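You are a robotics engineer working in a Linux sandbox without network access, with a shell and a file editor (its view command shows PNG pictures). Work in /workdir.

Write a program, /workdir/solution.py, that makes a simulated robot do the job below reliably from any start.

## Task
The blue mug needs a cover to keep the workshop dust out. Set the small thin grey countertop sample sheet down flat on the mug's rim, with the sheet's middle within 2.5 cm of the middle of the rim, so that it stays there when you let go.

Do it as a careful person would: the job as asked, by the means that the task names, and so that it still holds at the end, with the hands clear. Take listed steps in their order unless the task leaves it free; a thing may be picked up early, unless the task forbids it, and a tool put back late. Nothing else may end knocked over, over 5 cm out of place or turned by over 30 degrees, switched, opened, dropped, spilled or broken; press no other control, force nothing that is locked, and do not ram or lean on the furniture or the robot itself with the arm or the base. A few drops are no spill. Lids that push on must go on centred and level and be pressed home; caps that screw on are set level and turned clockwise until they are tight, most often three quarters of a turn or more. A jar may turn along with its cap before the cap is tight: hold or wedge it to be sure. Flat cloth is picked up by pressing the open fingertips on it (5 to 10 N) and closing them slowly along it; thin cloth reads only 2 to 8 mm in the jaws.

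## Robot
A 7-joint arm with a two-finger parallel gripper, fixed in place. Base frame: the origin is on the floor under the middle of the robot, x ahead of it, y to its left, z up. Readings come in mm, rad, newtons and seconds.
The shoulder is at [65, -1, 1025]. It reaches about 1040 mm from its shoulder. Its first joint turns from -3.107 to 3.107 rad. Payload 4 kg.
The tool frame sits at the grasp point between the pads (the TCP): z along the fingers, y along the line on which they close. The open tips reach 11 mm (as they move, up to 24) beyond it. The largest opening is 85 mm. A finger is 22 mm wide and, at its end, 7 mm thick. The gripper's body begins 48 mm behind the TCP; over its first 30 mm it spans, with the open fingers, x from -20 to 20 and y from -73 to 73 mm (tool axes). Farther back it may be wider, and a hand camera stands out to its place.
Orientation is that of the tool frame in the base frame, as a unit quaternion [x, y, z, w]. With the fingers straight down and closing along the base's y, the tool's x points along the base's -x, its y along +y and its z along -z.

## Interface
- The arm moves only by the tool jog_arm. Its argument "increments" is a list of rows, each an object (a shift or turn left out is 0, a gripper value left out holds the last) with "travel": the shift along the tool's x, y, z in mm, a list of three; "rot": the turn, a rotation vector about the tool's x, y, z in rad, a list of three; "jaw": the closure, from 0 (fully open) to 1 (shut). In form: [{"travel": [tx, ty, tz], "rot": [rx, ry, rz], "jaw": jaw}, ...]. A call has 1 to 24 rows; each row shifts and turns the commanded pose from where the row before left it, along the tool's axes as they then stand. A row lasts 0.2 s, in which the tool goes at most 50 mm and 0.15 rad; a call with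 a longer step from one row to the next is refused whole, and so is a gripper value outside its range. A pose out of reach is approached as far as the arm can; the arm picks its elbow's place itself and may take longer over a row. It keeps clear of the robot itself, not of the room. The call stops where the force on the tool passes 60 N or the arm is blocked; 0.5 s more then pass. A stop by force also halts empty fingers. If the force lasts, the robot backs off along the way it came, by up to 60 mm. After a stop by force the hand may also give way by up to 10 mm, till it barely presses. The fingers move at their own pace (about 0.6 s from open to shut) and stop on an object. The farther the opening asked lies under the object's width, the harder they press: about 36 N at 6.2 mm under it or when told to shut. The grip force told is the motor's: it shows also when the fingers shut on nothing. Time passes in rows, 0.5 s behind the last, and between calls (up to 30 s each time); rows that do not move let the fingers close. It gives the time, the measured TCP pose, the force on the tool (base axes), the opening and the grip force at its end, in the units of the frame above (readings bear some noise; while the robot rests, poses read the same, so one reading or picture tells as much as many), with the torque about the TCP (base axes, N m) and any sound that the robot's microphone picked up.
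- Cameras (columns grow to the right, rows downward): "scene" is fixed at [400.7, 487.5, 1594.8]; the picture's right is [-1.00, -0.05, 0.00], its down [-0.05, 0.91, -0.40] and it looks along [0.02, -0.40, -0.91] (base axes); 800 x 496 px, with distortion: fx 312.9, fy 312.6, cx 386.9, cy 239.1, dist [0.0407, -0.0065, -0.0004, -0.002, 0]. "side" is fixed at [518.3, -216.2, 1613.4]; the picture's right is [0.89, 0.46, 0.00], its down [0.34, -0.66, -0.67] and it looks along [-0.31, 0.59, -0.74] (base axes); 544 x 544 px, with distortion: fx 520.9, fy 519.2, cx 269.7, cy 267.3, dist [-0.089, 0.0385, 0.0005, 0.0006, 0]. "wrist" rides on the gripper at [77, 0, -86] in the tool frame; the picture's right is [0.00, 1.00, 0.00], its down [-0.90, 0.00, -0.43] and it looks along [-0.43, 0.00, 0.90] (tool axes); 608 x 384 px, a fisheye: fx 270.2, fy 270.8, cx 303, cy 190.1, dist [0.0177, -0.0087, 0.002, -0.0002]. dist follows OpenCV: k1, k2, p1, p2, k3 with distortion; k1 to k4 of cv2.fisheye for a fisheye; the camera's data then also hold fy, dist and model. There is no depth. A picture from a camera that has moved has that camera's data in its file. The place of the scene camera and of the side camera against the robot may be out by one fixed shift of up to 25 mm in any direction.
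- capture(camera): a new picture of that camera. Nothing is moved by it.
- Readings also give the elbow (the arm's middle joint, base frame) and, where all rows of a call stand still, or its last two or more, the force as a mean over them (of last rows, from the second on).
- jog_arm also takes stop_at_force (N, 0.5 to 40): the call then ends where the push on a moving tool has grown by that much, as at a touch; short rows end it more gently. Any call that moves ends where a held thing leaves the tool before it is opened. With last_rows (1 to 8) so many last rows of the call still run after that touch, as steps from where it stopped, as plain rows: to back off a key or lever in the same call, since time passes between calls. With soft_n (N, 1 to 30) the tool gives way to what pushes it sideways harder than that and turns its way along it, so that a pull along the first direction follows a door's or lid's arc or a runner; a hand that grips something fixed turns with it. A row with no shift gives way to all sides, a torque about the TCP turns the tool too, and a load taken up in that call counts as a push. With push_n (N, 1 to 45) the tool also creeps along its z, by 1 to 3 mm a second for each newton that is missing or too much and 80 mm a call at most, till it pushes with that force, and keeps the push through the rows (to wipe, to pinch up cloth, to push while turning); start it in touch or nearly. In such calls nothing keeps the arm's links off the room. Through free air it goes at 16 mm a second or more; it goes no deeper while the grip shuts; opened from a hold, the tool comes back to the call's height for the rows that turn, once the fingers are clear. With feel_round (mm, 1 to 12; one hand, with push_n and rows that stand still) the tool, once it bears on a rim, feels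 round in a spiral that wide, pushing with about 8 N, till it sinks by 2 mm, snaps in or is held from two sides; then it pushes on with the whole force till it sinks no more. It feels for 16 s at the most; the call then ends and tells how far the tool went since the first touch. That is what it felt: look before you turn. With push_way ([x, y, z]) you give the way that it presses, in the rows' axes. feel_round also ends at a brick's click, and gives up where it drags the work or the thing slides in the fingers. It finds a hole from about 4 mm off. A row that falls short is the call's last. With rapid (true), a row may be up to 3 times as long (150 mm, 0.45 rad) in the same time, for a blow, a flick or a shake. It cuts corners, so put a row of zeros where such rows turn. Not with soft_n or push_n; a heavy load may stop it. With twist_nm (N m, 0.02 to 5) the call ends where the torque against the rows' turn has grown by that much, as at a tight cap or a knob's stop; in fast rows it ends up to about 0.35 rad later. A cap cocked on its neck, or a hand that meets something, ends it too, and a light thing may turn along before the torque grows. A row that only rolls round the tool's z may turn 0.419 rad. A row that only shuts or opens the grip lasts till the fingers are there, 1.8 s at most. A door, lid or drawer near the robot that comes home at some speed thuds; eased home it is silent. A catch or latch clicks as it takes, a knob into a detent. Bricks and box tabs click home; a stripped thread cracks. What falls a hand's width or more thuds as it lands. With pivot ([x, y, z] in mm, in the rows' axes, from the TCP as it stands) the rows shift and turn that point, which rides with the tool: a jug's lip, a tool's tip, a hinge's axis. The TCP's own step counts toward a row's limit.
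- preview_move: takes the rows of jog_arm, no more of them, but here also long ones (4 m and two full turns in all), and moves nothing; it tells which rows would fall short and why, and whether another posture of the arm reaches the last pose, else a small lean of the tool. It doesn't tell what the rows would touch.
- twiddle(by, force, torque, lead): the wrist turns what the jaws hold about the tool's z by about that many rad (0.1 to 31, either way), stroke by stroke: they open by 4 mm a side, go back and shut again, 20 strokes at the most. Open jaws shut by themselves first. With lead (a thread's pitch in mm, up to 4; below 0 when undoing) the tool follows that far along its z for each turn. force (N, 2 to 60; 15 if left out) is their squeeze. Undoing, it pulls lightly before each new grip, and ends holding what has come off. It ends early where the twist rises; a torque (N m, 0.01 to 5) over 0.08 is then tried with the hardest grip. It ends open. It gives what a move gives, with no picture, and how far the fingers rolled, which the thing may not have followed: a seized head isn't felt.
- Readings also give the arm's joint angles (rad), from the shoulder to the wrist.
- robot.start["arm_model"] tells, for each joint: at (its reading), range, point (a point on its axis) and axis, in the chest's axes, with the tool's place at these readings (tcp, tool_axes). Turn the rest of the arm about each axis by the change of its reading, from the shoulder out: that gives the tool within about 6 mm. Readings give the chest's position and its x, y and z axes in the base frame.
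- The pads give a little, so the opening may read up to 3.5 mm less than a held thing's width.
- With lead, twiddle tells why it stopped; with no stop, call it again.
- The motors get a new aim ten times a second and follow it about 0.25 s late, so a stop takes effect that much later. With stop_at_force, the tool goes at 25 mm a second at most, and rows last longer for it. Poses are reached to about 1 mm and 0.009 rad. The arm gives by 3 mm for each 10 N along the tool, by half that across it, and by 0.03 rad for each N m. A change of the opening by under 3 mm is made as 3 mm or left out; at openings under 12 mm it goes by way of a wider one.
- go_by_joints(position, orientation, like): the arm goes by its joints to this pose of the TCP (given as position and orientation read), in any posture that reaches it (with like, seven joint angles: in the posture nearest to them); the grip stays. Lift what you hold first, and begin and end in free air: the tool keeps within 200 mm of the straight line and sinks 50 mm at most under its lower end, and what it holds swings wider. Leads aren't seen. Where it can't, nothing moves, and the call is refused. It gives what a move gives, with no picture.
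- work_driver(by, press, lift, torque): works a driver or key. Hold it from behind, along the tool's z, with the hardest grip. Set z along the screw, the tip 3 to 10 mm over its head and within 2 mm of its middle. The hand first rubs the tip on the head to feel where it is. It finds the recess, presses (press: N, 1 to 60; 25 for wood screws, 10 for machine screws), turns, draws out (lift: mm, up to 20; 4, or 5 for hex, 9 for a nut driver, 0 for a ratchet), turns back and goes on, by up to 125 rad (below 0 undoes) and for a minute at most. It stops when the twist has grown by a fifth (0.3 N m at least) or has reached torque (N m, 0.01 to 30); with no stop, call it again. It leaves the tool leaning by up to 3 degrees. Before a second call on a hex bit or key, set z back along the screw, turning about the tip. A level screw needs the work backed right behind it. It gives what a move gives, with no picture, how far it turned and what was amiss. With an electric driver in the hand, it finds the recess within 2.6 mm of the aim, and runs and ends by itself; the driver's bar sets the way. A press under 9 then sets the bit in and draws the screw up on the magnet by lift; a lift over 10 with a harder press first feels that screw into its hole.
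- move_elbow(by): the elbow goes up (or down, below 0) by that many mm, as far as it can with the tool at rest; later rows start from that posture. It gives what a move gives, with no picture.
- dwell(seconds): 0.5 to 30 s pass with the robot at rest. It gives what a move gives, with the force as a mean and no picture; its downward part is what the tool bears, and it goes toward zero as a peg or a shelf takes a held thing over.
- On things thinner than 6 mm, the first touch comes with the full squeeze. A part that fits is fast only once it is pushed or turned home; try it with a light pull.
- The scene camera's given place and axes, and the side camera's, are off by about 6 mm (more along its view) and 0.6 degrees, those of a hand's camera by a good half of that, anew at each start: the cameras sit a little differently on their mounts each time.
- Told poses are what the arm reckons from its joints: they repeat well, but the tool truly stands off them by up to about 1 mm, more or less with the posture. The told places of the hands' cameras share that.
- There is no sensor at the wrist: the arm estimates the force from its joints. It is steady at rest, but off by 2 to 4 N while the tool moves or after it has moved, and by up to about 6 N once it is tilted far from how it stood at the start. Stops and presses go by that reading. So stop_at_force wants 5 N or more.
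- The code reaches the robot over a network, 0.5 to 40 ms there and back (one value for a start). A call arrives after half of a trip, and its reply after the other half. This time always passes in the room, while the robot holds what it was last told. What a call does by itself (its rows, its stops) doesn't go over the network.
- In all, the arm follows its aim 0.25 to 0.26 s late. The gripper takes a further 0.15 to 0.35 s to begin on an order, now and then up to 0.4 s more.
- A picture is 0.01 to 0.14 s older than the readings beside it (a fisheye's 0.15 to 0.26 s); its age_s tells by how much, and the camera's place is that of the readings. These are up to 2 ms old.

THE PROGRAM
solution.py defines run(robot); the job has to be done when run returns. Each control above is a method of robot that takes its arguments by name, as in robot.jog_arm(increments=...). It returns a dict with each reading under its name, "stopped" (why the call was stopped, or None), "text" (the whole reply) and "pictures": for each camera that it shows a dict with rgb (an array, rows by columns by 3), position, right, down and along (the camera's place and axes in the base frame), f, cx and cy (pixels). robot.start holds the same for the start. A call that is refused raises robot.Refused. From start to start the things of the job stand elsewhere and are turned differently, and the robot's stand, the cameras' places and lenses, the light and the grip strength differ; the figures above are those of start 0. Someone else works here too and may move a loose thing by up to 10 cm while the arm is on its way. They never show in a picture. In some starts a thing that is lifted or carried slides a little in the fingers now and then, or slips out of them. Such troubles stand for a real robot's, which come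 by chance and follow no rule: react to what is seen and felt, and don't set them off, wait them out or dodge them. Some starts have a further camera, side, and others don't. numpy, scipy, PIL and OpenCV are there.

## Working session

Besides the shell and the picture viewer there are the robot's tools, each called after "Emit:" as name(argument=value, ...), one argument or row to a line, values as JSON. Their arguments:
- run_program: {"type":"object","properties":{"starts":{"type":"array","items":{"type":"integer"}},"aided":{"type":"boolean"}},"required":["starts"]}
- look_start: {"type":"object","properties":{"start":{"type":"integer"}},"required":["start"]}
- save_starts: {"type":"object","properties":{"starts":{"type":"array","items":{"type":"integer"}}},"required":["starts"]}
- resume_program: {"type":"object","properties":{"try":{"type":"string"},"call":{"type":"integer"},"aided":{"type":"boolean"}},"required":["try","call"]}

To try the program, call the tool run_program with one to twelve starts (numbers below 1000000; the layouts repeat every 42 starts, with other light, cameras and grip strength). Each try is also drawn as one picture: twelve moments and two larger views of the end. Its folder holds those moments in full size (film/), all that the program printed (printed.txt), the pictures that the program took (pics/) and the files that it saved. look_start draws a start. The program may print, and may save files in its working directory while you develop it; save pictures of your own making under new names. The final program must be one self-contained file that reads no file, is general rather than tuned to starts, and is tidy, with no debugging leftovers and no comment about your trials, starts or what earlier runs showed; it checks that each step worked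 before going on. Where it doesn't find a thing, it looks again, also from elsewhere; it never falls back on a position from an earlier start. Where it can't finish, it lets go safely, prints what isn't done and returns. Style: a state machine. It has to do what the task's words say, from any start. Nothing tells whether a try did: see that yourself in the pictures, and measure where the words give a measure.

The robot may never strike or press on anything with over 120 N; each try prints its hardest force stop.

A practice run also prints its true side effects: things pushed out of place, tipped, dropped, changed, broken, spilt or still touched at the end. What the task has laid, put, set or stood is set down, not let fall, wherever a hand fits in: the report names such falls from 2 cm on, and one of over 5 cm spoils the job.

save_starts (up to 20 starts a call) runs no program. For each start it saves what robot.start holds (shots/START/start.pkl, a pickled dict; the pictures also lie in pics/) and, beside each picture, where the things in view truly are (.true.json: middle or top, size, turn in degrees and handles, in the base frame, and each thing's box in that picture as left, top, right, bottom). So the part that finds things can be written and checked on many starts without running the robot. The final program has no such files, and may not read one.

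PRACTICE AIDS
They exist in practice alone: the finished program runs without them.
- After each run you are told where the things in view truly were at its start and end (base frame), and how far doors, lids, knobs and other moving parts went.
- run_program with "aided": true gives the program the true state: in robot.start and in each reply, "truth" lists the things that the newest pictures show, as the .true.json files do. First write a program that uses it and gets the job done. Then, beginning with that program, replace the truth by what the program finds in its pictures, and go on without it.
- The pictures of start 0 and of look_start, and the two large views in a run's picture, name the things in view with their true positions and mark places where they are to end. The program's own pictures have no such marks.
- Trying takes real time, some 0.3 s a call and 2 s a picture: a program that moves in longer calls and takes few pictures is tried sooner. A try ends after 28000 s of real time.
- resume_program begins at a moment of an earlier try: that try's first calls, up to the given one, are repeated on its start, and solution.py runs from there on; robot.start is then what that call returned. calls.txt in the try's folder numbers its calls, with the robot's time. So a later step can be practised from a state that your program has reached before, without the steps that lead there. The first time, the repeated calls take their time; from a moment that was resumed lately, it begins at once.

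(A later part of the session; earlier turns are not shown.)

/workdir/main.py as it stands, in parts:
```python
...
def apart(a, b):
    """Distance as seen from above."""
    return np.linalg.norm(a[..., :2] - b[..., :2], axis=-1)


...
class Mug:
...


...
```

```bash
        return (box[..., 0] + 0.02) / (box[..., 1] + 0.04)

    def best_at(yaw):
        turned = cv2.warpAffine(layers, cv2.getRotationMatrix2D((middle, middle), np.degrees(yaw), 1), grid.shape[:2])
        sides = ((mean_grey(turned, band, SHEET_WIDTH - 8), SHEET_LENGTH / 2, np.array([1, 0])),
                 (mean_grey(turned, SHEET_LENGTH - 8, band), SHEET_WIDTH / 2, np.array([0, 1])))
        contrasts = [shifted(strip, *out * (half - band / 2)) - shifted(strip, *out * (half + band / 2))
                     for strip, half, way in sides for out in (way / step, -way / step)]
        scores = mean_grey(turned, SHEET_LENGTH - 6, SHEET_WIDTH - 6) ** 2 * in_reach
        scores *= 0.6 * np.mean(contrasts, axis=0) + 0.4 * np.min(contrasts, axis=0)
        return Sheet(centre + turn(yaw * UP) @ (grid[peak(scores)] - centre), yaw, float(scores.max()))

    return max(map(best_at, yaws), key=lambda sheet: sheet.score)


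def find_sheet(view, centre, reach, yaws=np.radians(np.arange(0, 180, 6))):
    """The sheet, lying level within reach of centre and at about its height, or None."""
    sheet = match_sheet(view, centre, reach, 3.0, yaws)
    for yaw_step in np.radians([2.0, 0.7]):
        sheet = match_sheet(view, sheet.centre, 8, 0.8, sheet.yaw + yaw_step * np.arange(-2, 3))
        ray = (view.origin - sheet.centre) / (view.origin - sheet.centre)[2]
        sheet = max((match_sheet(view, sheet.centre + ray * (z - sheet.centre[2]), 5, 0.8, [sheet.yaw])
                     for z in centre[2] + np.arange(-16, 17, 2)), key=lambda match: match.score)
    return sheet if sheet.score >= SHEET_MATCH else None


def match_rim(view, centre, reach, step, with_blue):
    """The middle of the level circle of the rim's size along which edges run best, and how well they do."""
    grid = level_grid(centre, reach + 85, step)
    colourless, _, blue, usable = view.classes(grid)
    usable = cv2.erode(usable, np.ones((3, 3)))
    gy, gx = np.gradient(cv2.GaussianBlur(np.log(view.sample(grid)[0] + 20), (0, 0), 0.6 / step), step, axis=(0, 1))
    upright, slanted, strength = (cv2.GaussianBlur(term.sum(axis=-1), (0, 0), 1 / step)
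                                  for term in (gx * gx - gy * gy, 2 * gx * gy, gx * gx + gy * gy))
    weight = usable * (colourless + blue) / (strength + 0.002)
    x, y, _ = np.moveaxis(level_grid(np.zeros(3), MUG_RADIUS + 4, step), -1, 0)
    ring = np.exp(-0.5 * ((np.hypot(x, y) - MUG_RADIUS + 2) / 1.3) ** 2)
    ring, angle = ring / ring.sum(), 2 * np.arctan2(y, x)
    along_ring = (cv2.filter2D(np.float32(upright * weight), -1, ring * np.cos(angle))
                  + cv2.filter2D(np.float32(slanted * weight), -1, ring * np.sin(angle)))
    seen = cv2.filter2D(usable, -1, ring)
    scores = along_ring / (seen + 0.08) * (apart(grid, centre) <= reach)
    if with_blue:
        side = 2 * int(HANDLE_REACH / step) + 1
        scores *= ramp(cv2.blur(blue * usable, (side, side)) * (side * step) ** 2, 0, 40) * ramp(seen, 0.3, 0.5)
    return grid[peak(scores)], scores.max()


def find_rim(view, centre, reach, covered=False):
    """The middle of the rim within reach of centre, or None. A covered rim shows only two short arcs."""
    rough, _ = match_rim(view, centre, reach, 1.5, not covered)
    middle, score = match_rim(view, rough, 5, 0.6, not covered)
    return middle if score >= (ARC_MATCH if covered else RIM_MATCH) else None


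def handle_directions(view, rim, directions):
    """Those of the directions from the mug's axis in which the view does not rule the handle out."""
    arch = np.array([(52, 20), (61, 22), (68, 29), (71, 40)])    # its middle line: out from the axis, under the rim
    points = at_height(rim[:2] + arch[:, :1] * heading(directions)[:, None], rim[2] - arch[:, 1])
    colourless, _, blue, usable = view.without(Mug(rim, directions).body_points(), 1).classes(points)
    return directions[np.mean((1 - colourless - blue) * usable, axis=1) < 0.3]


def is_bare(view, points):
    """Whether the view shows nothing but worktop at these points."""
    colourless, _, blue, usable = view.classes(points[None])
    return usable.mean() > 0.4 and np.sum((colourless + blue) * usable) < 0.1 * usable.sum()


# ----------------------------------------------------------------------------------------------- arm

class Slipped(Exception):
    """The sheet has left the fingers."""


class Blocked(Exception):
    """The hand did not get where it was sent."""


class ArmModel:
    """The arm's kinematics, to tell beforehand which poses it reaches with its elbow up."""

    def __init__(self, start):
        model, chest, origin = start["arm_model"], np.array(start["chest axes"]), np.array(start["chest position"])
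        self.readings, self.limits = np.array(model["at"]), np.array(model["range"])
        self.points, self.ways = np.array(model["point"]) @ chest + origin, np.array(model["axis"]) @ chest
        self.tcp, self.tool = np.array(model["tcp"]) @ chest + origin, (np.array(model["tool_axes"]) @ chest).T
        self.base = self.points[0]

    def azimuth(self, place):
        return np.arctan2(place[1] - self.base[1], place[0] - self.base[0])

    def forward(self, joints):
        """The tool's position and axes, and a point and the direction of each joint's axis."""
        axes, shift, points, ways = np.eye(3), np.zeros(3), [], []
        for point, way, step in zip(self.points, self.ways, turn(self.ways * (joints - self.readings)[:, None])):
            points.append(axes @ point + shift)
            ways.append(axes @ way)
            axes, shift = axes @ step, shift + axes @ (point - step @ point)
        return axes @ self.tcp + shift, axes @ self.tool, np.array(points), np.array(ways)

    def solve(self, position, axes):
        """Joint angles for a pose, well inside their ranges and short of a stretched elbow, or None."""
        azimuth, free = self.azimuth(position), [0, 1, 3, 4, 5, 6]
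        joints = np.array([azimuth, 0.5, 0.0, 1.2, 0.0, 1.44, wrap(yaw_of(axes) - azimuth)])
        for _ in range(20):
            tcp, tool, points, ways = self.forward(joints)
            error = np.concatenate([position - tcp, 300 * turn_of(axes @ tool.T)])
            if np.linalg.norm(error) < 0.5:
                joints[6] = wrap(joints[6])
                inside = np.all((joints > self.limits[:, 0] + 0.1) & (joints < self.limits[:, 1] - 0.1))
                return joints if inside and joints[3] > 0.35 and abs(joints[6]) < 2.8 else None
            jacobian = np.hstack([np.cross(ways, tcp - points), 300 * ways])[free]
            step = np.linalg.solve(jacobian @ jacobian.T + 25 * np.eye(6), jacobian @ error)
            joints[free] += step * 0.4 / max(np.abs(step).max(), 0.4)
            joints[3] = max(joints[3], 0.1)
        return None

    def reaches(self, position, axes):
        return self.solve(position, axes) is not None

    def leaned(self, position, axes):
        """The axes with the fingers leaned outward just enough to reach the position, or None."""
        sideways = at_height(heading(self.azimuth(position) - np.pi / 2), 0.0)
        options = (turn(lean * sideways) @ axes for lean in np.radians(np.arange(0, 41, 5)))
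        return next((option for option in options if self.reaches(position, option)), None)


class Arm:
    """Checked moves. They raise Blocked where the hand falls short and Slipped where it loses the sheet."""

    def __init__(self, robot):
        self.robot, self.model, self.holding = robot, ArmModel(robot.start), False
        self.note(robot.start)

    def note(self, readings):
        self.position = np.array(readings["position"], float)
        self.axes = Rotation.from_quat(readings["orientation"]).as_matrix()
        self.joints, self.opening = np.array(readings["joint angles"]), readings["width"]
        if self.holding and not self.pinches_sheet():
            self.holding = False
            raise Slipped
        return not readings.get("stopped")

    def pinches_sheet(self):
        return abs(self.opening - SHEET_WIDTH) < 3

    def jog(self, rows, **options):
        """Runs the rows and tells whether they ran without a stop."""
        return all(self.note(self.robot.jog_arm(increments=rows[first:first + 24], **options))
                   for first in range(0, len(rows), 24))

    def glide(self, position, axes, step, **options):
        """Jogs in a straight line, turning the way round that keeps the last joint within its range."""
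        spin = wrap(yaw_of(axes) - yaw_of(self.axes))
        last_joint = self.joints[6] + spin - wrap(self.model.azimuth(position) - self.model.azimuth(self.position))
        spin += wrap(last_joint) - last_joint
        tilt, shift = turn_of(self.axes.T @ turn(-spin * UP) @ axes), position - self.position
        count = int(max(np.linalg.norm(shift) / step, (abs(spin) + np.linalg.norm(tilt)) / 0.12)) + 1
        frames = [turn(share * spin * UP) @ self.axes @ turn(share * tilt) for share in np.linspace(0, 1, count + 1)]
        return self.jog([{"travel": (before.T @ shift / count).tolist(), "rot": turn_of(before.T @ after).tolist()}
                         for before, after in zip(frames, frames[1:])], **options)

    def is_at(self, position, axes, distance, angle):
        return np.linalg.norm(position - self.position) < distance and np.linalg.norm(turn_of(axes.T @ self.axes)) < angle

    def move(self, position, axes, step=35.0, **options):
        for _ in range(3):
            if self.is_at(position, axes, 1.5, 0.012):
                return
            if not self.glide(position, axes, step, **options):
                raise Blocked
        if not self.is_at(position, axes, 4.0, 0.03):
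            raise Blocked

    def reach(self, position, axes, step=35.0, **options):
        """A move through free air, in which the hand leans outward if it has to."""
        axes = self.model.leaned(position, axes)
        if axes is None:
            raise Blocked
        self.move(position, axes, step, **options)

    def rise(self, z, step=25.0):
        if self.position[2] < z - 5:
            self.reach(at_height(self.position, z), self.axes, step)

    def travel(self, position, axes):
        """A move high over the worktop, which also takes the arm out of an unusual posture if it can."""
        joints, usual = self.model.solve(position, axes), self.model.solve(self.position, self.axes)
        if joints is not None and (usual is None or np.abs(usual - self.joints).max() > 0.3):
            try:
                self.note(self.robot.go_by_joints(position=position.tolist(), like=joints.tolist(),
                                                  orientation=Rotation.from_matrix(axes).as_quat().tolist()))
            except self.robot.Refused:
                pass    # The straight move below gets there in the present posture.
        self.reach(position, axes)

    def feel_down(self, lowest):
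        """Lowers the hand slowly and tells whether it touched something before the lowest height."""
        return not self.glide(at_height(self.position, lowest), self.axes, 1.5, stop_at_force=TOUCH_FORCE)

    def open_to(self, opening):
        self.holding = False
        self.jog([{"jaw": 1 - opening / 85}])

    def pinch(self, sink):
        """Closes on the sheet in stages, drawing back as the tips swing out, so that they keep their level."""
        openings, rows = [OPEN_WIDE, 72.0, 66.0, 59.0, OPEN_PINCH], []
        for before, after in zip(openings, openings[1:]):
            back = tip_reach(max(after, SHEET_WIDTH)) - tip_reach(before) - sink / (len(openings) - 1)
            rows += [{"travel": [0.0, 0.0, -float(back)]}, {"jaw": 1 - after / 85}]
        self.jog(rows)
        self.holding = self.pinches_sheet()
        return self.holding

    def look(self):
        """A picture of the hand camera, taken at rest, with the fingers left out of account."""
        self.note(self.robot.dwell(seconds=0.5))
        view = View(self.robot.capture(camera="wrist")["pictures"]["wrist"])
        for box in finger_boxes(self.opening):
            view = view.without(self.position + box_points(*box, 20) @ self.axes.T)
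        return view

    def fixed_views(self):
        names = [name for name in self.robot.start["pictures"] if name != "wrist"]
        return [View(self.robot.capture(camera=name)["pictures"][name]) for name in names]


# ----------------------------------------------------------------------------------------------- job

class State(Enum):
    FIND_MUG = auto()
    FIND_SHEET = auto()
    APPROACH = auto()
    DRAG = auto()
    GRIP = auto()
    CARRY = auto()
    SET_DOWN = auto()
    CHECK = auto()
    PUT_BACK = auto()
    RECOVER = auto()
    DONE = auto()
    FAILED = auto()


class Job:
    """The state machine: each state has a method of its name, which returns the next state."""

    def __init__(self, robot):
        self.arm = Arm(robot)
        self.model = self.arm.model
        self.start_height = self.arm.position[2]
        self.seen_top = None     # the worktop's height as the hand camera sees it
        self.felt_top = None     # and as the fingertips felt it
        self.mug = self.sheet = self.grip_plan = None
        self.sheet_overview = None
        self.pickup = None       # the hand's position, axes and view as it took the sheet
        self.held = None         # the held sheet, as if the hand still stood where it took it
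        self.mug_still = False   # whether two looks in a row found the mug in the same place
        self.problem = None

    def run(self):
        state, visits = State.FIND_MUG, Counter()
        while state not in (State.DONE, State.FAILED):
            visits[state] += 1
            if visits[state] > MOST_VISITS:
                state = self.fail(f"the step {state.name} kept failing")
                continue
            try:
                state = getattr(self, state.name.lower())()
            except (Slipped, Blocked, self.arm.robot.Refused):
                state = State.RECOVER
        if state is State.DONE:
            print(f"The sheet lies on the mug, {apart(self.sheet.centre, self.mug.rim):.0f} mm from the rim's middle.")
        else:
            self.let_go()
            print(f"Not done: the sheet is not set on the middle of the mug's rim, because {self.problem}.")

    def fail(self, problem):
        self.problem = problem
        return State.FAILED

    # What is known of the things.

    @property
    def top(self):
        return self.seen_top if self.felt_top is None else self.felt_top

    @property
    def sheet_on_mug(self):
        return self.sheet.centre[2] > self.seen_top + MUG_HEIGHT / 2

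    def lying_middle(self, place, on_mug):
        """The middle of a sheet that lies at this place, on the mug or on the worktop."""
        return at_height(place, self.top + on_mug * MUG_HEIGHT + SHEET_THICKNESS / 2)

    def in_hand(self, points):
        """Where points of the held sheet are now, given where they were with the hand at its pickup pose."""
        position, axes, _ = self.pickup
        return self.arm.position + (points - position) @ axes @ self.arm.axes.T

    def look(self):
        """A view from the hand. A held sheet is measured in it and then left out of account."""
        view = self.arm.look()
        view.learn_worktop(at_height(view.origin, self.seen_top))
        if not self.arm.holding:
            return view
        self.held = find_sheet(view.taken_from(self.pickup[2]), self.held.centre, 30, [self.held.yaw]) or self.held
        return view.without(self.in_hand(self.held.points()), 3)

    def see_mug(self, view, near, reach):
        """Updates the mug from a view that shows its open rim, and tells whether it does."""
        rim = find_rim(view, at_height(near, self.seen_top + MUG_HEIGHT), reach)
        if rim is None:
            return False
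        anywhere = np.radians(np.arange(0, 360, 5))
        unmoved = self.mug is not None and apart(rim, self.mug.rim) < 20
        options = (handle_directions(view, rim, ways) for ways in [self.mug.handles][:] * unmoved + [anywhere]) if unmoved else (
            handle_directions(view, rim, anywhere),)
        self.mug = Mug(rim, next((ways for ways in options if len(ways)), anywhere))
        return True

    def see_sheet(self, view, near, reach, on_mug):
        """The sheet as a view shows it within reach of a place, on the mug or on the worktop, or None."""
        if not on_mug:
            view = view.without(self.mug.body_points(), 2)
        return find_sheet(view, at_height(near, self.seen_top + on_mug * MUG_HEIGHT + SHEET_THICKNESS / 2), reach)

    def see_covered_mug(self, view):
        """Updates both things from a view that shows the sheet on the rim, and tells whether it does."""
        sheet = self.see_sheet(view, self.mug.rim, 60, on_mug=True)
        rim = sheet and find_rim(view.without(sheet.points(), 3), sheet.centre - UP * SHEET_THICKNESS / 2, 45, True)
        if rim is None:
            return False
        self.sheet, self.mug = sheet, replace(self.mug, rim=rim)
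        return True

    # Looking around.

    def lookouts(self, hints):
        """Places to look at: the hinted ones, then a fan around the arm's direction."""
        yield from hints
        middle = self.model.azimuth(self.arm.position if self.mug is None else self.mug.rim)
        for aside, radius in itertools.product((0, 0.5, -0.5, 1.0, -1.0, 1.5, -1.5), (480, 680)):
            yield self.model.base[:2] + radius * heading(middle + aside)

    def go_over(self, place, aside=0.0):
        """Takes the camera high over a place, looking straight down, and tells whether it got there."""
        azimuth, radius = self.model.azimuth(place), np.clip(apart(place, self.model.base), 430, 760)
        height = self.start_height if self.seen_top is None else self.top + OVERVIEW_HEIGHT
        spot = self.model.base[:2] + (radius - 20) * heading(azimuth) + aside * heading(azimuth + np.pi / 2)
        try:
            self.arm.rise(height - 45)
            self.arm.travel(at_height(spot, height), hand_axes(azimuth, CAMERA_PITCH))
        except Blocked:
            return False
        return True

    # Planning.

    def hand_clearance(self, position, axes, opening):
        return self.mug.clearance(position + hand_points(opening) @ axes.T)

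    def placing(self, grip):
        """The grip turned as little as needed to set the sheet on the mug, or None if no yaw reaches."""
        middle, azimuth = self.lying_middle(self.mug.rim, True), self.model.azimuth(self.mug.rim)
        yaws = sorted(azimuth + np.linspace(-2.6, 2.6, 13), key=lambda yaw: abs(wrap(yaw - azimuth) - wrap(grip.yaw - azimuth)))
        options = (replace(grip, yaw=yaw) for yaw in [grip.yaw] + yaws)
        return next((option for option in options if self.model.reaches(*option.pose(middle, CARRY_GAP + 8))), None)

    def can_pinch(self, sheet, grip, margin):
        on_mug = sheet.centre[2] > self.seen_top + MUG_HEIGHT / 2
        middle = self.lying_middle(sheet.centre, on_mug)
        clear = on_mug or (self.hand_clearance(*grip.pose(middle, 0.0, OPEN_WIDE), OPEN_WIDE) > margin
                           and self.mug.clearance(sheet.points()) > margin / 3)
        return clear and self.model.reaches(*grip.pose(middle, 40.0))

    def choose_grip(self, sheet):
        """The plainest pinch that keeps clear of the mug and reaches both things, or None."""
        azimuth = self.model.azimuth(sheet.centre)
        yaws = sorted((sheet.yaw, sheet.yaw + np.pi), key=lambda yaw: abs(wrap(yaw - azimuth)))
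        for pitch in np.radians([0, 10, -10, 20, -20]):
            for ahead, yaw in itertools.product((20, 28, 10, 0, -15, -28), yaws):
                grip = Grip(yaw, pitch, ahead)
                if self.can_pinch(sheet, grip, 15.0) and self.placing(grip):
                    return grip
        return None

    def bare_places(self, sheet):
        """The sheet shifted to places around it, nearest first, with nothing but worktop on the way."""
        view = self.sheet_overview.without(sheet.points(), 6)
        for distance, way in itertools.product((35, 60, 90, 120, 160), np.radians(np.arange(0, 360, 30))):
            shift = at_height(distance * heading(way), 0.0)
            path = [replace(sheet, centre=sheet.centre + share * shift) for share in np.linspace(0, 1, 6)]
            gaps = [self.mug.clearance(stop.points()) for stop in path]
            if (min(gaps[1:]) > min(gaps[0], 10) and is_bare(view, path[-1].points(20))
                    and is_bare(view, path[3].points())):
                yield path[-1]

    def choose_drag(self):
        """The hand's axes and its first and last position for a drag to where a pinch works, or None."""
        for goal in self.bare_places(self.sheet):
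            if not self.choose_grip(goal):
                continue
            for ahead, aside in itertools.product((0, 28, -28), (0, 0.5, -0.5, 1.0, -1.0, 1.5, -1.5)):
                tip = at_height(self.sheet.centre[:2] + ahead * heading(self.sheet.yaw), self.top + SHEET_THICKNESS)
                axes = self.model.leaned(tip + 70 * UP, hand_axes(self.model.azimuth(tip) + aside))
                if axes is None:
                    continue
                first = tip - tip_reach(0.0) * axes[:, 2]
                path = np.linspace(first, first + at_height(goal.centre - self.sheet.centre, 0.0), 5)
                if self.model.reaches(path[-1], axes) and min(self.hand_clearance(p, axes, 0.0) for p in path) > 10:
                    return axes, path[0], path[-1]
        return None

    # The states.

    def find_mug(self):
        """Looks from above until the mug's rim is seen; two views measure the worktop's height first."""
        level = self.start_height - 200 if self.seen_top is None else self.seen_top + MUG_HEIGHT / 2
        hints = [spot for view in self.arm.fixed_views() for spot in blue_spot(view, at_height(self.model.base, level), 850)]
        for place in self.lookouts(([] if self.mug is None else [self.mug.rim]) + hints):
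            if self.seen_top is None:
                pair = [self.arm.look() for aside in (80.0, -80.0) if self.go_over(place, aside)]
                self.seen_top = worktop_height(*pair, level - 350, level + 100) if len(pair) == 2 else None
            if self.seen_top is None or not self.go_over(place):
                continue
            view = self.look()
            if self.see_mug(view, view.origin, 330):
                return State.CARRY if self.arm.holding else State.FIND_SHEET
            if self.mug and not self.arm.holding and self.see_covered_mug(view):
                return State.CHECK
        return self.fail("the mug was not found")

    def find_sheet(self):
        """Looks for the sheet on the worktop until the hand camera has seen it from nearly above."""
        view = self.look()
        views = [view] + [fixed.learn_worktop(at_height(self.mug.rim, self.seen_top)) for fixed in self.arm.fixed_views()]
        matches = [self.see_sheet(each, self.mug.rim, 750, False) for each in views]
        hints = [match.centre for match in sorted(filter(None, matches), key=lambda match: -match.score)]
        for place in self.lookouts(hints + ([] if self.sheet is None else [self.sheet.centre])):
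            for _ in range(2):
                if not self.go_over(place):
                    break
                view = self.look()
                self.see_mug(view, self.mug.rim, 130)
                sheet = self.see_sheet(view, view.origin, 400, False)
                if sheet is None:
                    break
                if apart(sheet.centre, view.origin) < 130:
                    self.sheet, self.sheet_overview = sheet, view
                    return State.APPROACH
                place = sheet.centre
        return self.fail("the sheet was not found lying flat")

    def approach(self):
        """Lowers the open hand over the sheet by stages, and begins anew if either thing has moved."""
        on_mug, grip = self.sheet_on_mug, self.choose_grip(self.sheet)
        if grip is None:
            return self.fail("the sheet cannot be reached on the mug") if on_mug else State.DRAG
        self.arm.rise(self.top + TRAVEL_HEIGHT)
        self.arm.open_to(OPEN_WIDE)
        position, axes = grip.pose(self.lying_middle(self.sheet.centre, on_mug))
        self.arm.reach(at_height(position, self.top + TRAVEL_HEIGHT), axes)
        for gap, leeway in ((None, 25.0), (32.0, 8.0)):
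            if gap:
                self.arm.move(*grip.pose(self.lying_middle(self.sheet.centre, on_mug), gap, OPEN_WIDE), stop_at_force=GUARD_FORCE)
            view = self.look()
            self.see_mug(view, self.arm.position, 200)
            sheet = self.see_sheet(view, self.sheet.centre, 130, on_mug)
            if sheet is None:
                return State.RECOVER
            moved, self.sheet, grip = sheet.differs_from(self.sheet, leeway), sheet, grip.along(sheet)
            if not on_mug:
                self.seen_top = sheet.centre[2] - SHEET_THICKNESS / 2
            if moved or not self.can_pinch(sheet, grip, 7.0):
                return State.APPROACH
            position, axes = grip.pose(self.lying_middle(sheet.centre, on_mug), 0.0, OPEN_WIDE)
            self.arm.reach(at_height(position, self.arm.position[2]), axes)
        self.grip_plan = grip
        return State.GRIP

    def drag(self):
        """Slides the sheet under the shut fingertips to where it can be pinched."""
        if not self.go_over(self.sheet.centre):
            return State.RECOVER
        self.sheet_overview = self.look()
        self.see_mug(self.sheet_overview, self.mug.rim, 130)
        self.sheet = self.see_sheet(self.sheet_overview, self.sheet.centre, 130, False)
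        if self.sheet is None:
            return State.FIND_SHEET
        plan = self.choose_drag()
        if plan is None:
            return self.fail("the sheet can be neither pinched nor slid clear")
        axes, first, last = plan
        self.arm.open_to(0.0)
        self.arm.reach(at_height(first, self.top + TRAVEL_HEIGHT), axes)
        self.arm.move(first + 30 * UP, axes, stop_at_force=GUARD_FORCE)
        if self.arm.feel_down(first[2] - 25):
            self.arm.glide(self.arm.position + last - first, axes, 8.0, push_n=6.0, push_way=(-UP @ axes).tolist())
        self.sheet = replace(self.sheet, centre=self.sheet.centre + last - first)
        self.arm.move(self.arm.position + 25 * UP, axes)
        self.arm.rise(self.top + TRAVEL_HEIGHT)
        self.arm.open_to(OPEN_WIDE)
        return State.FIND_SHEET

    def grip(self):
        """Sets the fingertips down on both sides of the sheet, pinches it and lifts it clear."""
        on_mug, grip = self.sheet_on_mug, self.grip_plan
        level = grip.pose(self.lying_middle(self.sheet.centre, on_mug), 0.0, OPEN_WIDE)[0][2]
        touched = self.arm.feel_down(level if on_mug else level - 25)
        sheet = self.see_sheet(self.look(), self.sheet.centre, 130, on_mug)
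        if sheet is None or not (on_mug or touched and abs(self.arm.position[2] - level) < 20):
            return State.RECOVER
        moved, self.sheet = sheet.differs_from(self.sheet, 6.0), sheet
        if moved:
            return State.APPROACH
        if not on_mug:
            self.felt_top = self.arm.position[2] - tip_drop(OPEN_WIDE, grip.pitch)
        if not self.arm.pinch(sink=0.7):
            return State.RECOVER
        self.held, self.pickup = sheet, (self.arm.position, self.arm.axes, self.arm.look())
        self.arm.move(self.arm.position + CARRY_GAP * UP, hand_axes(grip.yaw, grip.pitch), 7.0)
        self.mug_still = False
        return State.CARRY

    def carry_to(self, place, grip):
        """Takes the sheet over a place, just above the rim's level; higher where the hand has to lean."""
        position, axes = grip.pose(self.lying_middle(place, True), CARRY_GAP)
        self.arm.reach(position + UP * (0 if self.model.reaches(position, axes) else 20), axes, 22.0)

    def carry(self):
        """Brings the sheet beside the mug, where the whole rim is in view, and measures the rim afresh."""
        if self.arm.position[2] < self.grip_plan.pose(self.lying_middle(self.mug.rim, True), CARRY_GAP - 4)[0][2]:
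            self.carry_to(self.in_hand(self.held.centre), replace(self.grip_plan, yaw=yaw_of(self.arm.axes)))
        grip = self.placing(replace(self.grip_plan, yaw=yaw_of(self.arm.axes)))
        if grip is None:
            return State.PUT_BACK
        beside = [self.mug.rim[:2] + side * heading(grip.yaw + np.pi / 2) - 10 * heading(grip.yaw) for side in (85, -85)]
        self.carry_to(min(beside, key=lambda place: apart(place, self.arm.position)), grip)
        before = self.mug.rim
        if not self.see_mug(self.look(), before, 150):
            return State.FIND_MUG
        if apart(before, self.mug.rim) > 30:
            return State.CARRY
        self.grip_plan = grip
        return State.SET_DOWN

    def set_down(self):
        """Lowers the sheet onto the rim and lets go once it bears there, with the rim seen on both sides."""
        grip = self.grip_plan
        self.carry_to(self.mug.rim, grip)
        view = self.look()
        level = grip.pose(self.lying_middle(self.mug.rim, True))[0][2]
        miss = at_height(self.mug.rim - self.in_hand(self.held.centre), 0.0)
        self.arm.move(self.arm.position + miss - 5 * UP, hand_axes(grip.yaw, grip.pitch), 8.0)
        bears = self.arm.feel_down(level - 7)
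        view = self.look()
        rim = find_rim(view, self.mug.rim, 110, covered=True)
        in_place = self.mug_still or rim is not None and apart(rim, self.in_hand(self.held.centre)) < WELL_PLACED
        if not (bears and in_place):
            self.mug_still = True
            return State.CARRY
        self.arm.open_to(OPEN_RELEASE)
        self.arm.move(self.arm.position + 12 * UP, self.arm.axes, 6.0)
        return State.CHECK

    def check(self):
        """Measures, with the hand clear, where the sheet lies on the rim."""
        self.arm.rise(self.top + TRAVEL_HEIGHT)
        self.arm.open_to(85.0)
        if not self.see_covered_mug(self.look()):
            return State.FIND_MUG
        return State.DONE if apart(self.sheet.centre, self.mug.rim) <= WELL_PLACED else State.APPROACH

    def put_back(self):
        """Lays the held sheet on a bare part of the worktop, to take it anew."""
        grip = replace(self.grip_plan, yaw=yaw_of(self.pickup[1]))
        places = itertools.chain([self.sheet], self.bare_places(self.sheet))
        sheet = next((sheet for sheet in places if self.can_pinch(sheet, grip, 10.0)), None)
        if sheet is None:
            return self.fail("there is no room to take the sheet anew")
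        self.carry_to(sheet.centre, grip)
        position, axes = grip.pose(self.lying_middle(sheet.centre, False), 15.0)
        self.arm.move(position, axes, stop_at_force=GUARD_FORCE)
        self.arm.feel_down(position[2] - 25)
        self.arm.open_to(OPEN_RELEASE)
        self.sheet = sheet
        return State.RECOVER

    def recover(self):
        """After a slip, a miss or a blocked move: takes the hand up and looks at everything again."""
        if not self.arm.holding:
            self.arm.open_to(max(self.arm.opening, OPEN_RELEASE))
        if self.seen_top is not None:
            self.arm.rise(self.top + TRAVEL_HEIGHT)
        if not self.arm.holding:
            self.arm.open_to(85.0)
        return State.FIND_MUG

    def let_go(self):
        """Sets a held sheet down on whatever is under it, and takes the hand clear."""
        try:
            if self.arm.holding and self.put_back() is State.FAILED:
                self.arm.feel_down(self.top)
            self.recover()
        except (Slipped, Blocked, self.arm.robot.Refused):
            print("The hand could not be taken clear.")


def run(robot):
    Job(robot).run()
E
cat > dev.py <<'E'


# ---- development harness (not part of the final program)
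import pickle as _pk, traceback as _tb, time as _time
_f = open('log.txt', 'w'); _LOG = []; _CTX = {'state': '', 'job': None, 'T': {}, 'n': 0}
def _p(*a): _f.write(' '.join(map(str, a)) + '\n'); _f.flush()
def _r(x, n=1): return np.round(np.asarray(x, float), n).tolist()
def _rimof(m): return np.array(m['centre'][:2]) - 19 * heading(np.radians(m['yaw']))
class _Proxy:
    def __init__(s, r): s.r = r; s.start = r.start; s.Refused = r.Refused; s.last = r.start; s.truth(r.start)
    def truth(s, rep):
        for t in rep.get('truth') or []:
            n = t['name'][:3]
            if n not in ('cou', 'mug'): continue
            o = _CTX['T'].get(n); held = s.last['gripper_force'] > 3 and s.last['width'] > 49
            if n == 'cou' and held:
                R = Rotation.from_quat(s.last['orientation']).as_matrix()
                _p('   INHAND', _r(R.T @ (np.array(t['centre']) - s.last['position'])), 'tilt', t['tilt'], t['foot_top_z'])
            elif o and np.abs(np.array(o['centre']) - t['centre']).max() > 2: _p('   CHANGE', n, o['centre'], o['yaw'], '->', t['centre'], t['yaw'], 'tilt', t['tilt'])
            _CTX['T'][n] = t
    def __getattr__(s, name):
        def f(**k):
            _CTX['n'] += 1
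            try: rep = getattr(s.r, name)(**k)
            except s.r.Refused as e: _p('  ', name, 'REFUSED', str(e)[:150]); raise
            if name == 'capture':
                _p('   #%d capture' % _CTX['n'], k['camera']); s.truth(rep)
                _LOG.append((k['camera'], rep, {a: b for a, b in s.last.items() if a != 'pictures'}, _CTX['state']))
            else:
                s.last = rep
                if name != 'dwell' or rep['stopped']:
                    _p('   #%d' % _CTX['n'], name, len(k.get('increments', [])), {a: b for a, b in k.items() if a in ('stop_at_force', 'push_n')} or '', 't', rep['time_s'], 'p', rep['position'], 'F', rep['contact_force'], 'w', rep['width'], 'gf', rep['gripper_force'], 'j', _r(rep['joint angles'], 2), 'STOP ' + rep['stopped'][:50] if rep['stopped'] else '')
            return rep
        return f
def _wrap_state(name):
    m = getattr(Job, name)
    def g(self):
        _CTX['state'] = name; _p('STATE', name)
        try: return m(self)
        except Exception as e: _p('   EXC', type(e).__name__, [x.name + ':' + str(x.lineno) for x in _tb.extract_tb(e.__traceback__)][1:4]); raise
        finally:
            T = _CTX['T']; out = '   est top %s %s' % (self.seen_top and _r(self.seen_top), self.felt_top and _r(self.felt_top))
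            if self.mug: out += ' mug %s n %d' % (_r(self.mug.rim), len(self.mug.handles))
            if self.mug and 'mug' in T: out += ' err %s herr %s' % (_r(self.mug.rim[:2] - _rimof(T['mug'])), _r(np.sort(np.degrees(wrap(self.mug.handles - np.radians(T['mug']['yaw']))))[[0, -1]], 0))
            if self.sheet: out += ' sheet %s %.0f' % (_r(self.sheet.centre), np.degrees(self.sheet.yaw))
            if self.grip_plan: out += ' grip %.0f %.0f %.0f' % (np.degrees(self.grip_plan.yaw), np.degrees(self.grip_plan.pitch), self.grip_plan.ahead)
            _p(out)
    setattr(Job, name, g)
for _s in State:
    if hasattr(Job, _s.name.lower()): _wrap_state(_s.name.lower())
_ms, _mr, _wh = match_sheet, match_rim, worktop_height
_fs = find_sheet
def find_sheet(view, centre, reach, *a, **k):
    global SHEET_MATCH
    keep = SHEET_MATCH; SHEET_MATCH = -9
    try: s = _fs(view, centre, reach, *a, **k)
    finally: SHEET_MATCH = keep
    _p('     sheet', _r(s.centre), '%.1f' % np.degrees(s.yaw), 'score %.2f' % s.score, 'reach', reach, {a: _r(b, 2) for a, b in vars(s).items() if a not in ('centre', 'yaw', 'score')} or '')
    return s if s.score >= SHEET_MATCH else None
def match_rim(view, centre, reach, step, *a):
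    r = _mr(view, centre, reach, step, *a)
    if step < 1: _p('     rim', _r(r[0]), 'score %.2f' % r[1], a)
    return r
def run(robot):
    t0 = _time.process_time(); px = _Proxy(robot)
    try: job = _CTX['job'] = Job(px); _hook(job, px); job.run()
    except Exception: _p(_tb.format_exc()); raise
    finally:
        T = _CTX['T']
        if 'cou' in T and 'mug' in T: _p('FINAL', _r(np.array(T['cou']['centre']) - np.r_[_rimof(T['mug']), 0]), 'tilt', T['cou']['tilt'])
        _p('END t', px.last['time_s'], 'cpu %.1f' % (_time.process_time() - t0))
        _pk.dump(_LOG, open('log.pkl', 'wb'))
def _hook(job, px): pass
E
cat > mk.sh <<'E'
#!/bin/bash
cd /workdir; cat main.py dev.py $1 > solution.py; python3 -c "import ast;ast.parse(open('solution.py').read())"
E
chmod +x mk.sh; ./mk.sh
```

```text
(no output)
```

Emit:
run_program(
  starts=[5],
  aided=true,
)

```text
start 5: the program crashed; ended at 17 s after 18 calls; force stops 0; side effects: none; picture: runs/011_start5/film.png
truly, at the start (base frame, mm): countertop sample middle [356.0, 274.0, 891.0], turned -45.0 degrees; mug middle [264.0, 481.0, 936.0], turned -22.0 degrees; cut list middle [537.0, 577.0, 889.0], its own corners [[414.0, 589.0, 889.0], [617.0, 481.0, 889.0], [661.0, 565.0, 889.0], [458.0, 673.0, 889.0]], 100% lying open
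truly, at the end (base frame, mm): countertop sample middle [356.0, 274.0, 891.0], turned -45.0 degrees; mug middle [264.0, 481.0, 936.0], turned -22.0 degrees; cut list middle [537.0, 577.0, 889.0], its own corners [[414.0, 589.0, 889.0], [617.0, 481.0, 889.0], [661.0, 565.0, 889.0], [458.0, 673.0, 889.0]], 100% lying open
Traceback (most recent call last):
  File "solution.py", line 954, in run
    try: job = _CTX['job'] = Job(px); _hook(job, px); job.run()
                                                      ~~~~~~~^^
  File "solution.py", line 546, in run
    state = getattr(self, state.name.lower())()
  File "solution.py", line 927, in g
    try: return m(self)
                ~^^^^^^
  File "solution.py", line 722, in find_sheet
    self.see_mug(view, self.mug.rim, 130)
    ~~~~~~~~~~~~^^^^^^^^^^^^^^^^^^^^^^^^^
  File "solution.py", line 594, in see_mug
    options = (handle_directions(view, rim, ways) for ways in [self.mug.handles][:] * unmoved + [anywhere]) if unmoved else (
                                                              ~~~~~~~~~~~~~~~~~~~~~~^~~~~~~~~
TypeError: can't multiply sequence by non-int of type 'numpy.bool'
```

```bash
cd /workdir; python3 - <<'E'
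s=open('main.py').read()
a=s.index("        anywhere = np.radians"); b=s.index("        return True\n\n    def see_sheet")
s=s[:a]+'''        anywhere = np.radians(np.arange(0, 360, 5))
        handles = handle_directions(view, rim, anywhere)
        if self.mug is not None and apart(rim, self.mug.rim) < 20 and np.isin(handles, self.mug.handles).any():
            handles = np.intersect1d(handles, self.mug.handles)
        self.mug = Mug(rim, handles if len(handles) else anywhere)
'''+s[b:]
open('main.py','w').write(s)
E
./mk.sh; cat runs/011_start5/log.txt | cut -c1-220 | head -40
```

```text
STATE find_mug
   #1 capture scene
   #2 capture side
   #3 jog_arm 20  t 4.6 p [152.1, 499.7, 1097.6] F [0.3, -1.0, -1.6] w 85.0 gf 0.1 j [1.45, 0.17, 0.02, 1.6, 0.1, 0.95, -0.26] 
   #5 capture wrist
   #6 jog_arm 5  t 7.2 p [303.1, 446.6, 1097.7] F [0.4, -1.2, -0.9] w 85.0 gf 0.1 j [1.14, 0.17, 0.16, 1.6, -0.16, 0.96, 0.31] 
   #8 capture wrist
   #9 jog_arm 3  t 9.6 p [227.9, 473.6, 1099.9] F [0.8, -2.8, 0.9] w 85.0 gf 0.0 j [1.31, 0.14, 0.09, 1.62, -0.02, 0.93, 0.02] 
   #11 capture wrist
     rim [252.7, 487.1, 980.5] score 0.67 (True,)
   est top 885.5 None mug [252.7, 487.1, 980.5] n 2 err [6.3, -1.0] herr [-3.0, 2.0]
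STATE find_sheet
   #13 capture wrist
   #14 capture scene
   #15 capture side
     sheet [339.0, 357.4, 883.5] 22.0 score 0.20 reach 750 
     sheet [106.3, 390.1, 903.5] 111.4 score 0.18 reach 750 
     sheet [357.7, 270.0, 903.5] 134.0 score 0.76 reach 750 
   #16 jog_arm 7  t 16.1 p [363.0, 275.8, 1100.2] F [-0.1, -1.8, -2.8] w 85.0 gf 0.0 j [1.04, -0.08, 0.28, 1.85, 0.04, 0.93, -0.04] 
   #18 capture wrist
     rim [252.1, 481.7, 980.5] score 0.76 (True,)
   EXC TypeError ['find_sheet:722', 'see_mug:594']
   est top 885.5 None mug [252.7, 487.1, 980.5] n 2 err [6.3, -1.0] herr [-3.0, 2.0]
Traceback (most recent call last):
  File "solution.py", line 954, in run
    try: job = _CTX['job'] = Job(px); _hook(job, px); job.run()
                                                      ~~~~~~~^^
  File "solution.py", line 546, in run
    state = getattr(self, state.name.lower())()
  File "solution.py", line 927, in g
    try: return m(self)
                ~^^^^^^
  File "solution.py", line 722, in find_sheet
    self.see_mug(view, self.mug.rim, 130)
    ~~~~~~~~~~~~^^^^^^^^^^^^^^^^^^^^^^^^^
  File "solution.py", line 594, in see_mug
    options = (handle_directions(view, rim, ways) for ways in [self.mug.handles][:] * unmoved + [anywhere]) if unmoved else (
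                                                              ~~~~~~~~~~~~~~~~~~~~~~^~~~~~~~~
TypeError: can't multiply sequence by non-int of type 'numpy.bool'
```

Emit:
run_program(
  starts=[5],
  aided=true,
)

```text
start 5: the program ran to its end; ended at 104 s after 86 calls; force stops 0; side effects: none; picture: runs/012_start5/film.png
truly, at the start (base frame, mm): countertop sample middle [356.0, 274.0, 891.0], turned -45.0 degrees; mug middle [264.0, 481.0, 936.0], turned -22.0 degrees; cut list middle [537.0, 577.0, 889.0], its own corners [[414.0, 589.0, 889.0], [617.0, 481.0, 889.0], [661.0, 565.0, 889.0], [458.0, 673.0, 889.0]], 100% lying open
truly, at the end (base frame, mm): countertop sample middle [250.0, 486.0, 986.0], turned 40.0 degrees; mug middle [264.0, 481.0, 936.0], turned -22.0 degrees; cut list middle [537.0, 577.0, 889.0], its own corners [[414.0, 589.0, 889.0], [617.0, 481.0, 889.0], [661.0, 565.0, 889.0], [458.0, 673.0, 889.0]], 100% lying open
The sheet lies on the mug, 5 mm from the rim's middle.
```

```bash
cd /workdir; cat runs/012_start5/log.txt | cut -c1-200 | sed -n '22,200p'
```

```text
     sheet [360.2, 269.5, 888.0] 135.3 score 0.80 reach 400 
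   est top 886.0 None mug [252.9, 481.3, 981.0] n 2 err [6.5, -6.8] herr [-3.0, 2.0] sheet [360.2, 269.5, 888.0] 135
STATE approach
   #19 jog_arm 1  t 19.7 p [363.1, 276.5, 1101.6] F [-0.3, -1.5, -0.1] w 78.4 gf 0.1 j [1.05, -0.08, 0.29, 1.85, 0.04, 0.94, -0.04] 
   #20 jog_arm 17  t 23.6 p [346.7, 283.6, 1056.2] F [-1.2, -1.7, 1.1] w 78.4 gf 0.1 j [1.08, 0.23, 0.38, 1.57, -0.08, 1.35, -1.47] 
   #22 capture wrist
     rim [304.6, 409.1, 981.0] score 0.22 (True,)
     sheet [350.3, 271.4, 886.0] 134.7 score 0.79 reach 130 
   #23 jog_arm 1  t 25.7 p [335.9, 285.6, 1055.5] F [0.5, -1.0, 0.7] w 78.0 gf 0.0 j [1.1, 0.21, 0.37, 1.6, -0.08, 1.34, -1.51] 
   #24 jog_arm 4 {'stop_at_force': 12.0} t 31.2 p [336.1, 285.0, 930.3] F [-1.6, -1.9, 1.5] w 78.0 gf 0.0 j [1.05, 0.34, 0.34, 1.86, -0.14, 0.96, -1.44] 
   #26 capture wrist
     rim [-40.0, -89.7, 979.0] score 0.00 (True,)
     sheet [352.0, 270.7, 890.0] 135.4 score 0.82 reach 130 
   #27 jog_arm 1  t 33.3 p [338.1, 285.0, 930.5] F [-1.3, -1.0, -0.2] w 78.4 gf 0.0 j [1.05, 0.35, 0.34, 1.85, -0.14, 0.97, -1.43] 
   est top 888.0 None mug [252.9, 481.3, 981.0] n 2 err [6.5, -6.8] herr [-3.0, 2.0] sheet [352.0, 270.7, 890.0] 135 grip 315 0 20
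STATE grip
   #28 jog_arm 24 {'stop_at_force': 5.0} t 38.1 p [339.0, 285.2, 902.6] F [-2.0, -2.3, 1.3] w 78.4 gf 0.0 j [1.06, 0.39, 0.36, 1.89, -0.18, 0.88, -1.39] STOP stopped in row 22: the force on the tool c
   #30 capture wrist
     sheet [352.0, 270.7, 890.0] 135.3 score 0.82 reach 130 
   #31 jog_arm 8  t 42.9 p [338.4, 285.2, 909.8] F [-1.3, -2.1, 2.8] w 51.9 gf 19.9 j [1.06, 0.38, 0.36, 1.88, -0.17, 0.9, -1.4] 
   #33 capture wrist
   INHAND [20.3, -0.1, 18.8] tilt 0 [889.0, 893.0]
   #34 jog_arm 2  t 44.9 p [338.7, 284.5, 922.2] F [-2.0, -0.9, -0.7] w 51.9 gf 19.3 j [1.07, 0.36, 0.37, 1.86, -0.16, 0.94, -1.41] 
   est top 888.0 888.9 mug [252.9, 481.3, 981.0] n 2 err [6.5, -6.8] herr [-3.0, 2.0] sheet [352.0, 270.7, 890.0] 135 grip 315 0 20
STATE carry
   #35 jog_arm 5  t 47.2 p [338.3, 283.6, 1017.4] F [-1.5, -0.5, 0.1] w 51.9 gf 19.5 j [1.09, 0.25, 0.38, 1.68, -0.09, 1.24, -1.47] 
   #36 jog_arm 11  t 50.0 p [170.1, 441.9, 1018.1] F [0.0, -2.1, -0.2] w 51.9 gf 19.0 j [1.47, 0.37, 0.22, 1.49, -0.09, 1.29, -2.01] 
   #37 jog_arm 1  t 50.8 p [172.2, 441.5, 1017.9] F [-0.3, -0.7, -0.4] w 51.9 gf 19.6 j [1.47, 0.37, 0.22, 1.49, -0.08, 1.28, -2.03] 
   #39 capture wrist
   INHAND [20.8, -0.1, 18.7] tilt 0 [997.0, 1001.0]
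     sheet [348.7, 267.6, 888.0] 134.6 score 0.69 reach 30 
     rim [242.4, 480.4, 983.0] score 0.45 (True,)
   est top 888.0 888.9 mug [252.9, 481.3, 981.0] n 2 err [6.5, -6.8] herr [-3.0, 2.0] sheet [352.0, 270.7, 890.0] 135 grip 315 0 20
STATE find_mug
   #40 capture scene
   INHAND [20.8, -0.1, 18.7] tilt 0 [997.0, 1001.0]
   #41 capture side
   INHAND [20.8, -0.1, 18.7] tilt 0 [997.0, 1001.0]
   #42 jog_arm 2  t 53.0 p [172.3, 441.8, 1060.5] F [-1.0, -1.3, -1.3] w 51.9 gf 19.8 j [1.47, 0.35, 0.22, 1.39, -0.08, 1.41, -2.04] 
   #43 jog_arm 1  t 53.7 p [172.3, 441.5, 1057.6] F [0.7, -1.5, -0.2] w 51.9 gf 19.7 j [1.47, 0.35, 0.22, 1.39, -0.08, 1.4, -2.04] 
   #44 jog_arm 21  t 58.4 p [244.5, 462.5, 1104.7] F [-2.2, 0.0, -0.4] w 51.9 gf 20.2 j [1.14, 0.14, -0.05, 1.61, 0.01, 0.95, 0.0] 
   #46 capture wrist
   INHAND [20.8, -0.3, 18.8] tilt 25 [1074.0, 1118.0]
     sheet [349.5, 267.0, 890.0] 134.6 score 0.74 reach 30 
     rim [-247.5, -11.8, 983.0] score 0.00 (True,)
   #47 jog_arm 2  t 60.7 p [221.4, 490.7, 1103.9] F [-0.8, -0.7, -0.2] w 51.9 gf 19.5 j [1.18, 0.18, -0.08, 1.56, 0.02, 0.96, -0.02] 
   #49 capture wrist
   INHAND [21.0, 0.0, 18.6] tilt 25 [1074.0, 1118.0]
     sheet [348.7, 267.6, 888.0] 135.2 score 0.71 reach 30 
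     rim [326.8, 471.1, 983.0] score 0.09 (True,)
   #50 jog_arm 3  t 64.0 p [297.0, 462.5, 1104.9] F [-1.3, -0.2, -0.8] w 51.9 gf 19.6 j [1.07, 0.19, -0.03, 1.55, 0.01, 0.96, -0.0] 
   #52 capture wrist
   INHAND [20.3, 0.1, 19.1] tilt 25 [1074.0, 1119.0]
     sheet [349.5, 266.9, 890.0] 134.6 score 0.68 reach 30 
     rim [-193.4, -13.5, 983.0] score 0.00 (True,)
   #53 jog_arm 3  t 66.6 p [230.6, 426.7, 1103.6] F [-1.4, -2.6, -0.2] w 51.9 gf 19.5 j [1.11, 0.05, -0.08, 1.72, 0.0, 0.94, -0.0] 
   #55 capture wrist
   INHAND [20.9, -0.2, 19.1] tilt 25 [1073.0, 1117.0]
     sheet [349.2, 267.0, 888.0] 135.3 score 0.36 reach 30 
     rim [-261.3, -48.4, 983.0] score 0.00 (True,)
   #56 jog_arm 6  t 69.7 p [304.7, 613.5, 1104.3] F [-0.9, -1.3, -0.7] w 51.9 gf 19.8 j [1.18, 0.54, -0.02, 1.03, 0.01, 1.13, -0.0] 
   #58 capture wrist
   INHAND [21.0, -0.4, 19.2] tilt 25 [1073.0, 1117.0]
     sheet [348.7, 267.6, 888.0] 135.3 score 0.74 reach 30 
     rim [254.3, 488.0, 983.0] score 0.49 (True,)
   #59 jog_arm 10  t 74.3 p [6.9, 455.9, 1103.7] F [-1.1, -1.2, -0.5] w 51.9 gf 20.2 j [1.4, 0.06, -0.3, 1.7, 0.02, 0.95, -0.02] 
   #60 jog_arm 1  t 75.0 p [5.2, 457.1, 1104.0] F [-1.0, -1.5, 0.1] w 51.9 gf 19.8 j [1.4, 0.06, -0.3, 1.71, 0.03, 0.94, -0.02] 
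   #62 capture wrist
   INHAND [21.1, -0.2, 18.8] tilt 25 [1074.0, 1118.0]
     sheet [348.7, 267.6, 888.0] 135.3 score 0.38 reach 30 
     rim [249.2, 489.1, 983.0] score 0.38 (True,)
   #63 jog_arm 6  t 78.3 p [-19.7, 655.1, 1104.3] F [-0.2, -0.8, 0.1] w 51.9 gf 19.1 j [1.58, 0.55, -0.22, 1.03, 0.14, 1.14, -0.07] 
   #65 capture wrist
   INHAND [21.2, 0.3, 18.7] tilt 25 [1074.0, 1118.0]
     sheet [348.7, 267.6, 888.0] 135.3 score 0.70 reach 30 
     rim [-321.7, 807.5, 983.0] score 0.06 (True,)
   #66 jog_arm 17  t 84.3 p [412.8, 290.7, 1101.9] F [-0.1, -1.2, -0.7] w 51.9 gf 19.3 j [0.87, 0.04, 0.19, 1.73, -0.02, 0.94, 0.01] 
   #67 jog_arm 1  t 85.8 p [415.1, 293.0, 1104.6] F [0.4, -2.9, -0.8] w 51.9 gf 19.2 j [0.86, 0.05, 0.19, 1.72, -0.03, 0.95, 0.03] 
   #69 capture wrist
   INHAND [20.9, 0.4, 18.8] tilt 25 [1074.0, 1118.0]
     sheet [349.5, 266.9, 890.0] 134.6 score 0.74 reach 30 
     rim [255.0, 479.7, 983.0] score 0.60 (True,)
   est top 888.0 888.9 mug [255.0, 479.7, 983.0] n 2 err [8.6, -8.4] herr [-3.0, 2.0] sheet [352.0, 270.7, 890.0] 135 grip 315 0 20
STATE carry
   #70 jog_arm 9  t 89.5 p [285.7, 394.1, 1016.8] F [0.3, -2.7, 0.7] w 51.9 gf 19.4 j [1.14, 0.37, 0.12, 1.5, -0.04, 1.27, -0.31] 
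   #71 jog_arm 1  t 90.2 p [286.9, 395.0, 1017.4] F [-0.4, -1.6, -1.3] w 51.9 gf 19.5 j [1.13, 0.38, 0.12, 1.48, -0.05, 1.29, -0.31] 
   #73 capture wrist
   INHAND [21.0, -0.8, 19.3] tilt 0 [997.0, 1002.0]
     sheet [348.9, 267.5, 890.0] 134.6 score 0.41 reach 30 
     rim [252.9, 481.8, 983.0] score 0.82 (True,)
   est top 888.0 888.9 mug [252.9, 481.8, 983.0] n 2 err [6.5, -6.3] herr [-3.0, 2.0] sheet [352.0, 270.7, 890.0] 135 grip 40 0 20
STATE set_down
   #74 jog_arm 5  t 93.1 p [238.0, 469.4, 1017.4] F [-1.4, -1.6, 0.0] w 51.9 gf 19.6 j [1.26, 0.48, 0.09, 1.32, -0.04, 1.34, -0.48] 
   #76 capture wrist
   INHAND [20.4, 0.1, 18.7] tilt 0 [997.0, 1001.0]
     sheet [350.2, 267.2, 892.0] 133.9 score 0.40 reach 30 
   #77 jog_arm 1  t 95.0 p [233.9, 472.2, 1012.4] F [0.6, -1.0, 2.8] w 51.9 gf 19.6 j [1.27, 0.49, 0.09, 1.32, -0.04, 1.34, -0.48] 
   #78 jog_arm 10 {'stop_at_force': 5.0} t 97.5 p [233.9, 472.4, 1004.9] F [-1.2, -1.7, 2.5] w 51.9 gf 20.3 j [1.27, 0.49, 0.08, 1.34, -0.04, 1.31, -0.48] STOP stopped in row 10: the force on the tool
   #80 capture wrist
   INHAND [21.0, 0.1, 18.9] tilt 0 [984.0, 988.0]
     sheet [350.8, 267.7, 892.0] 132.6 score 0.39 reach 30 
     rim [251.4, 483.9, 983.0] score 0.67 (False,)
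   #81 jog_arm 1  t 99.9 p [233.9, 472.6, 1004.9] F [-1.2, -1.4, 2.1] w 64.0 gf 0.0 j [1.26, 0.49, 0.08, 1.34, -0.04, 1.31, -0.48] 
   #82 jog_arm 3  t 101.0 p [233.9, 472.3, 1016.7] F [1.0, -0.4, -0.1] w 64.0 gf 0.1 j [1.26, 0.49, 0.08, 1.31, -0.04, 1.35, -0.49] 
   est top 888.0 888.9 mug [252.9, 481.8, 983.0] n 2 err [6.5, -6.3] herr [-3.0, 2.0] sheet [352.0, 270.7, 890.0] 135 grip 40 0 20
STATE check
   #83 jog_arm 2  t 101.9 p [233.3, 472.0, 1059.0] F [0.5, -2.0, -1.3] w 64.0 gf 0.0 j [1.26, 0.47, 0.08, 1.2, -0.04, 1.47, -0.49] 
   #84 jog_arm 1  t 103.0 p [233.2, 472.0, 1059.1] F [0.4, -2.0, -1.3] w 85.0 gf 0.1 j [1.26, 0.47, 0.08, 1.2, -0.04, 1.47, -0.49] 
   #86 capture wrist
     sheet [252.9, 480.7, 983.0] 40.0 score 0.51 reach 60 
     rim [250.2, 484.6, 981.0] score 0.54 (False,)
   est top 888.0 888.9 mug [250.2, 484.6, 981.0] n 2 err [3.8, -3.5] herr [-3.0, 2.0] sheet [252.9, 480.7, 983.0] 40 grip 40 0 20
FINAL [3.6, -2.1, 986.0] tilt 0
END t 104.1 cpu 8.0
```

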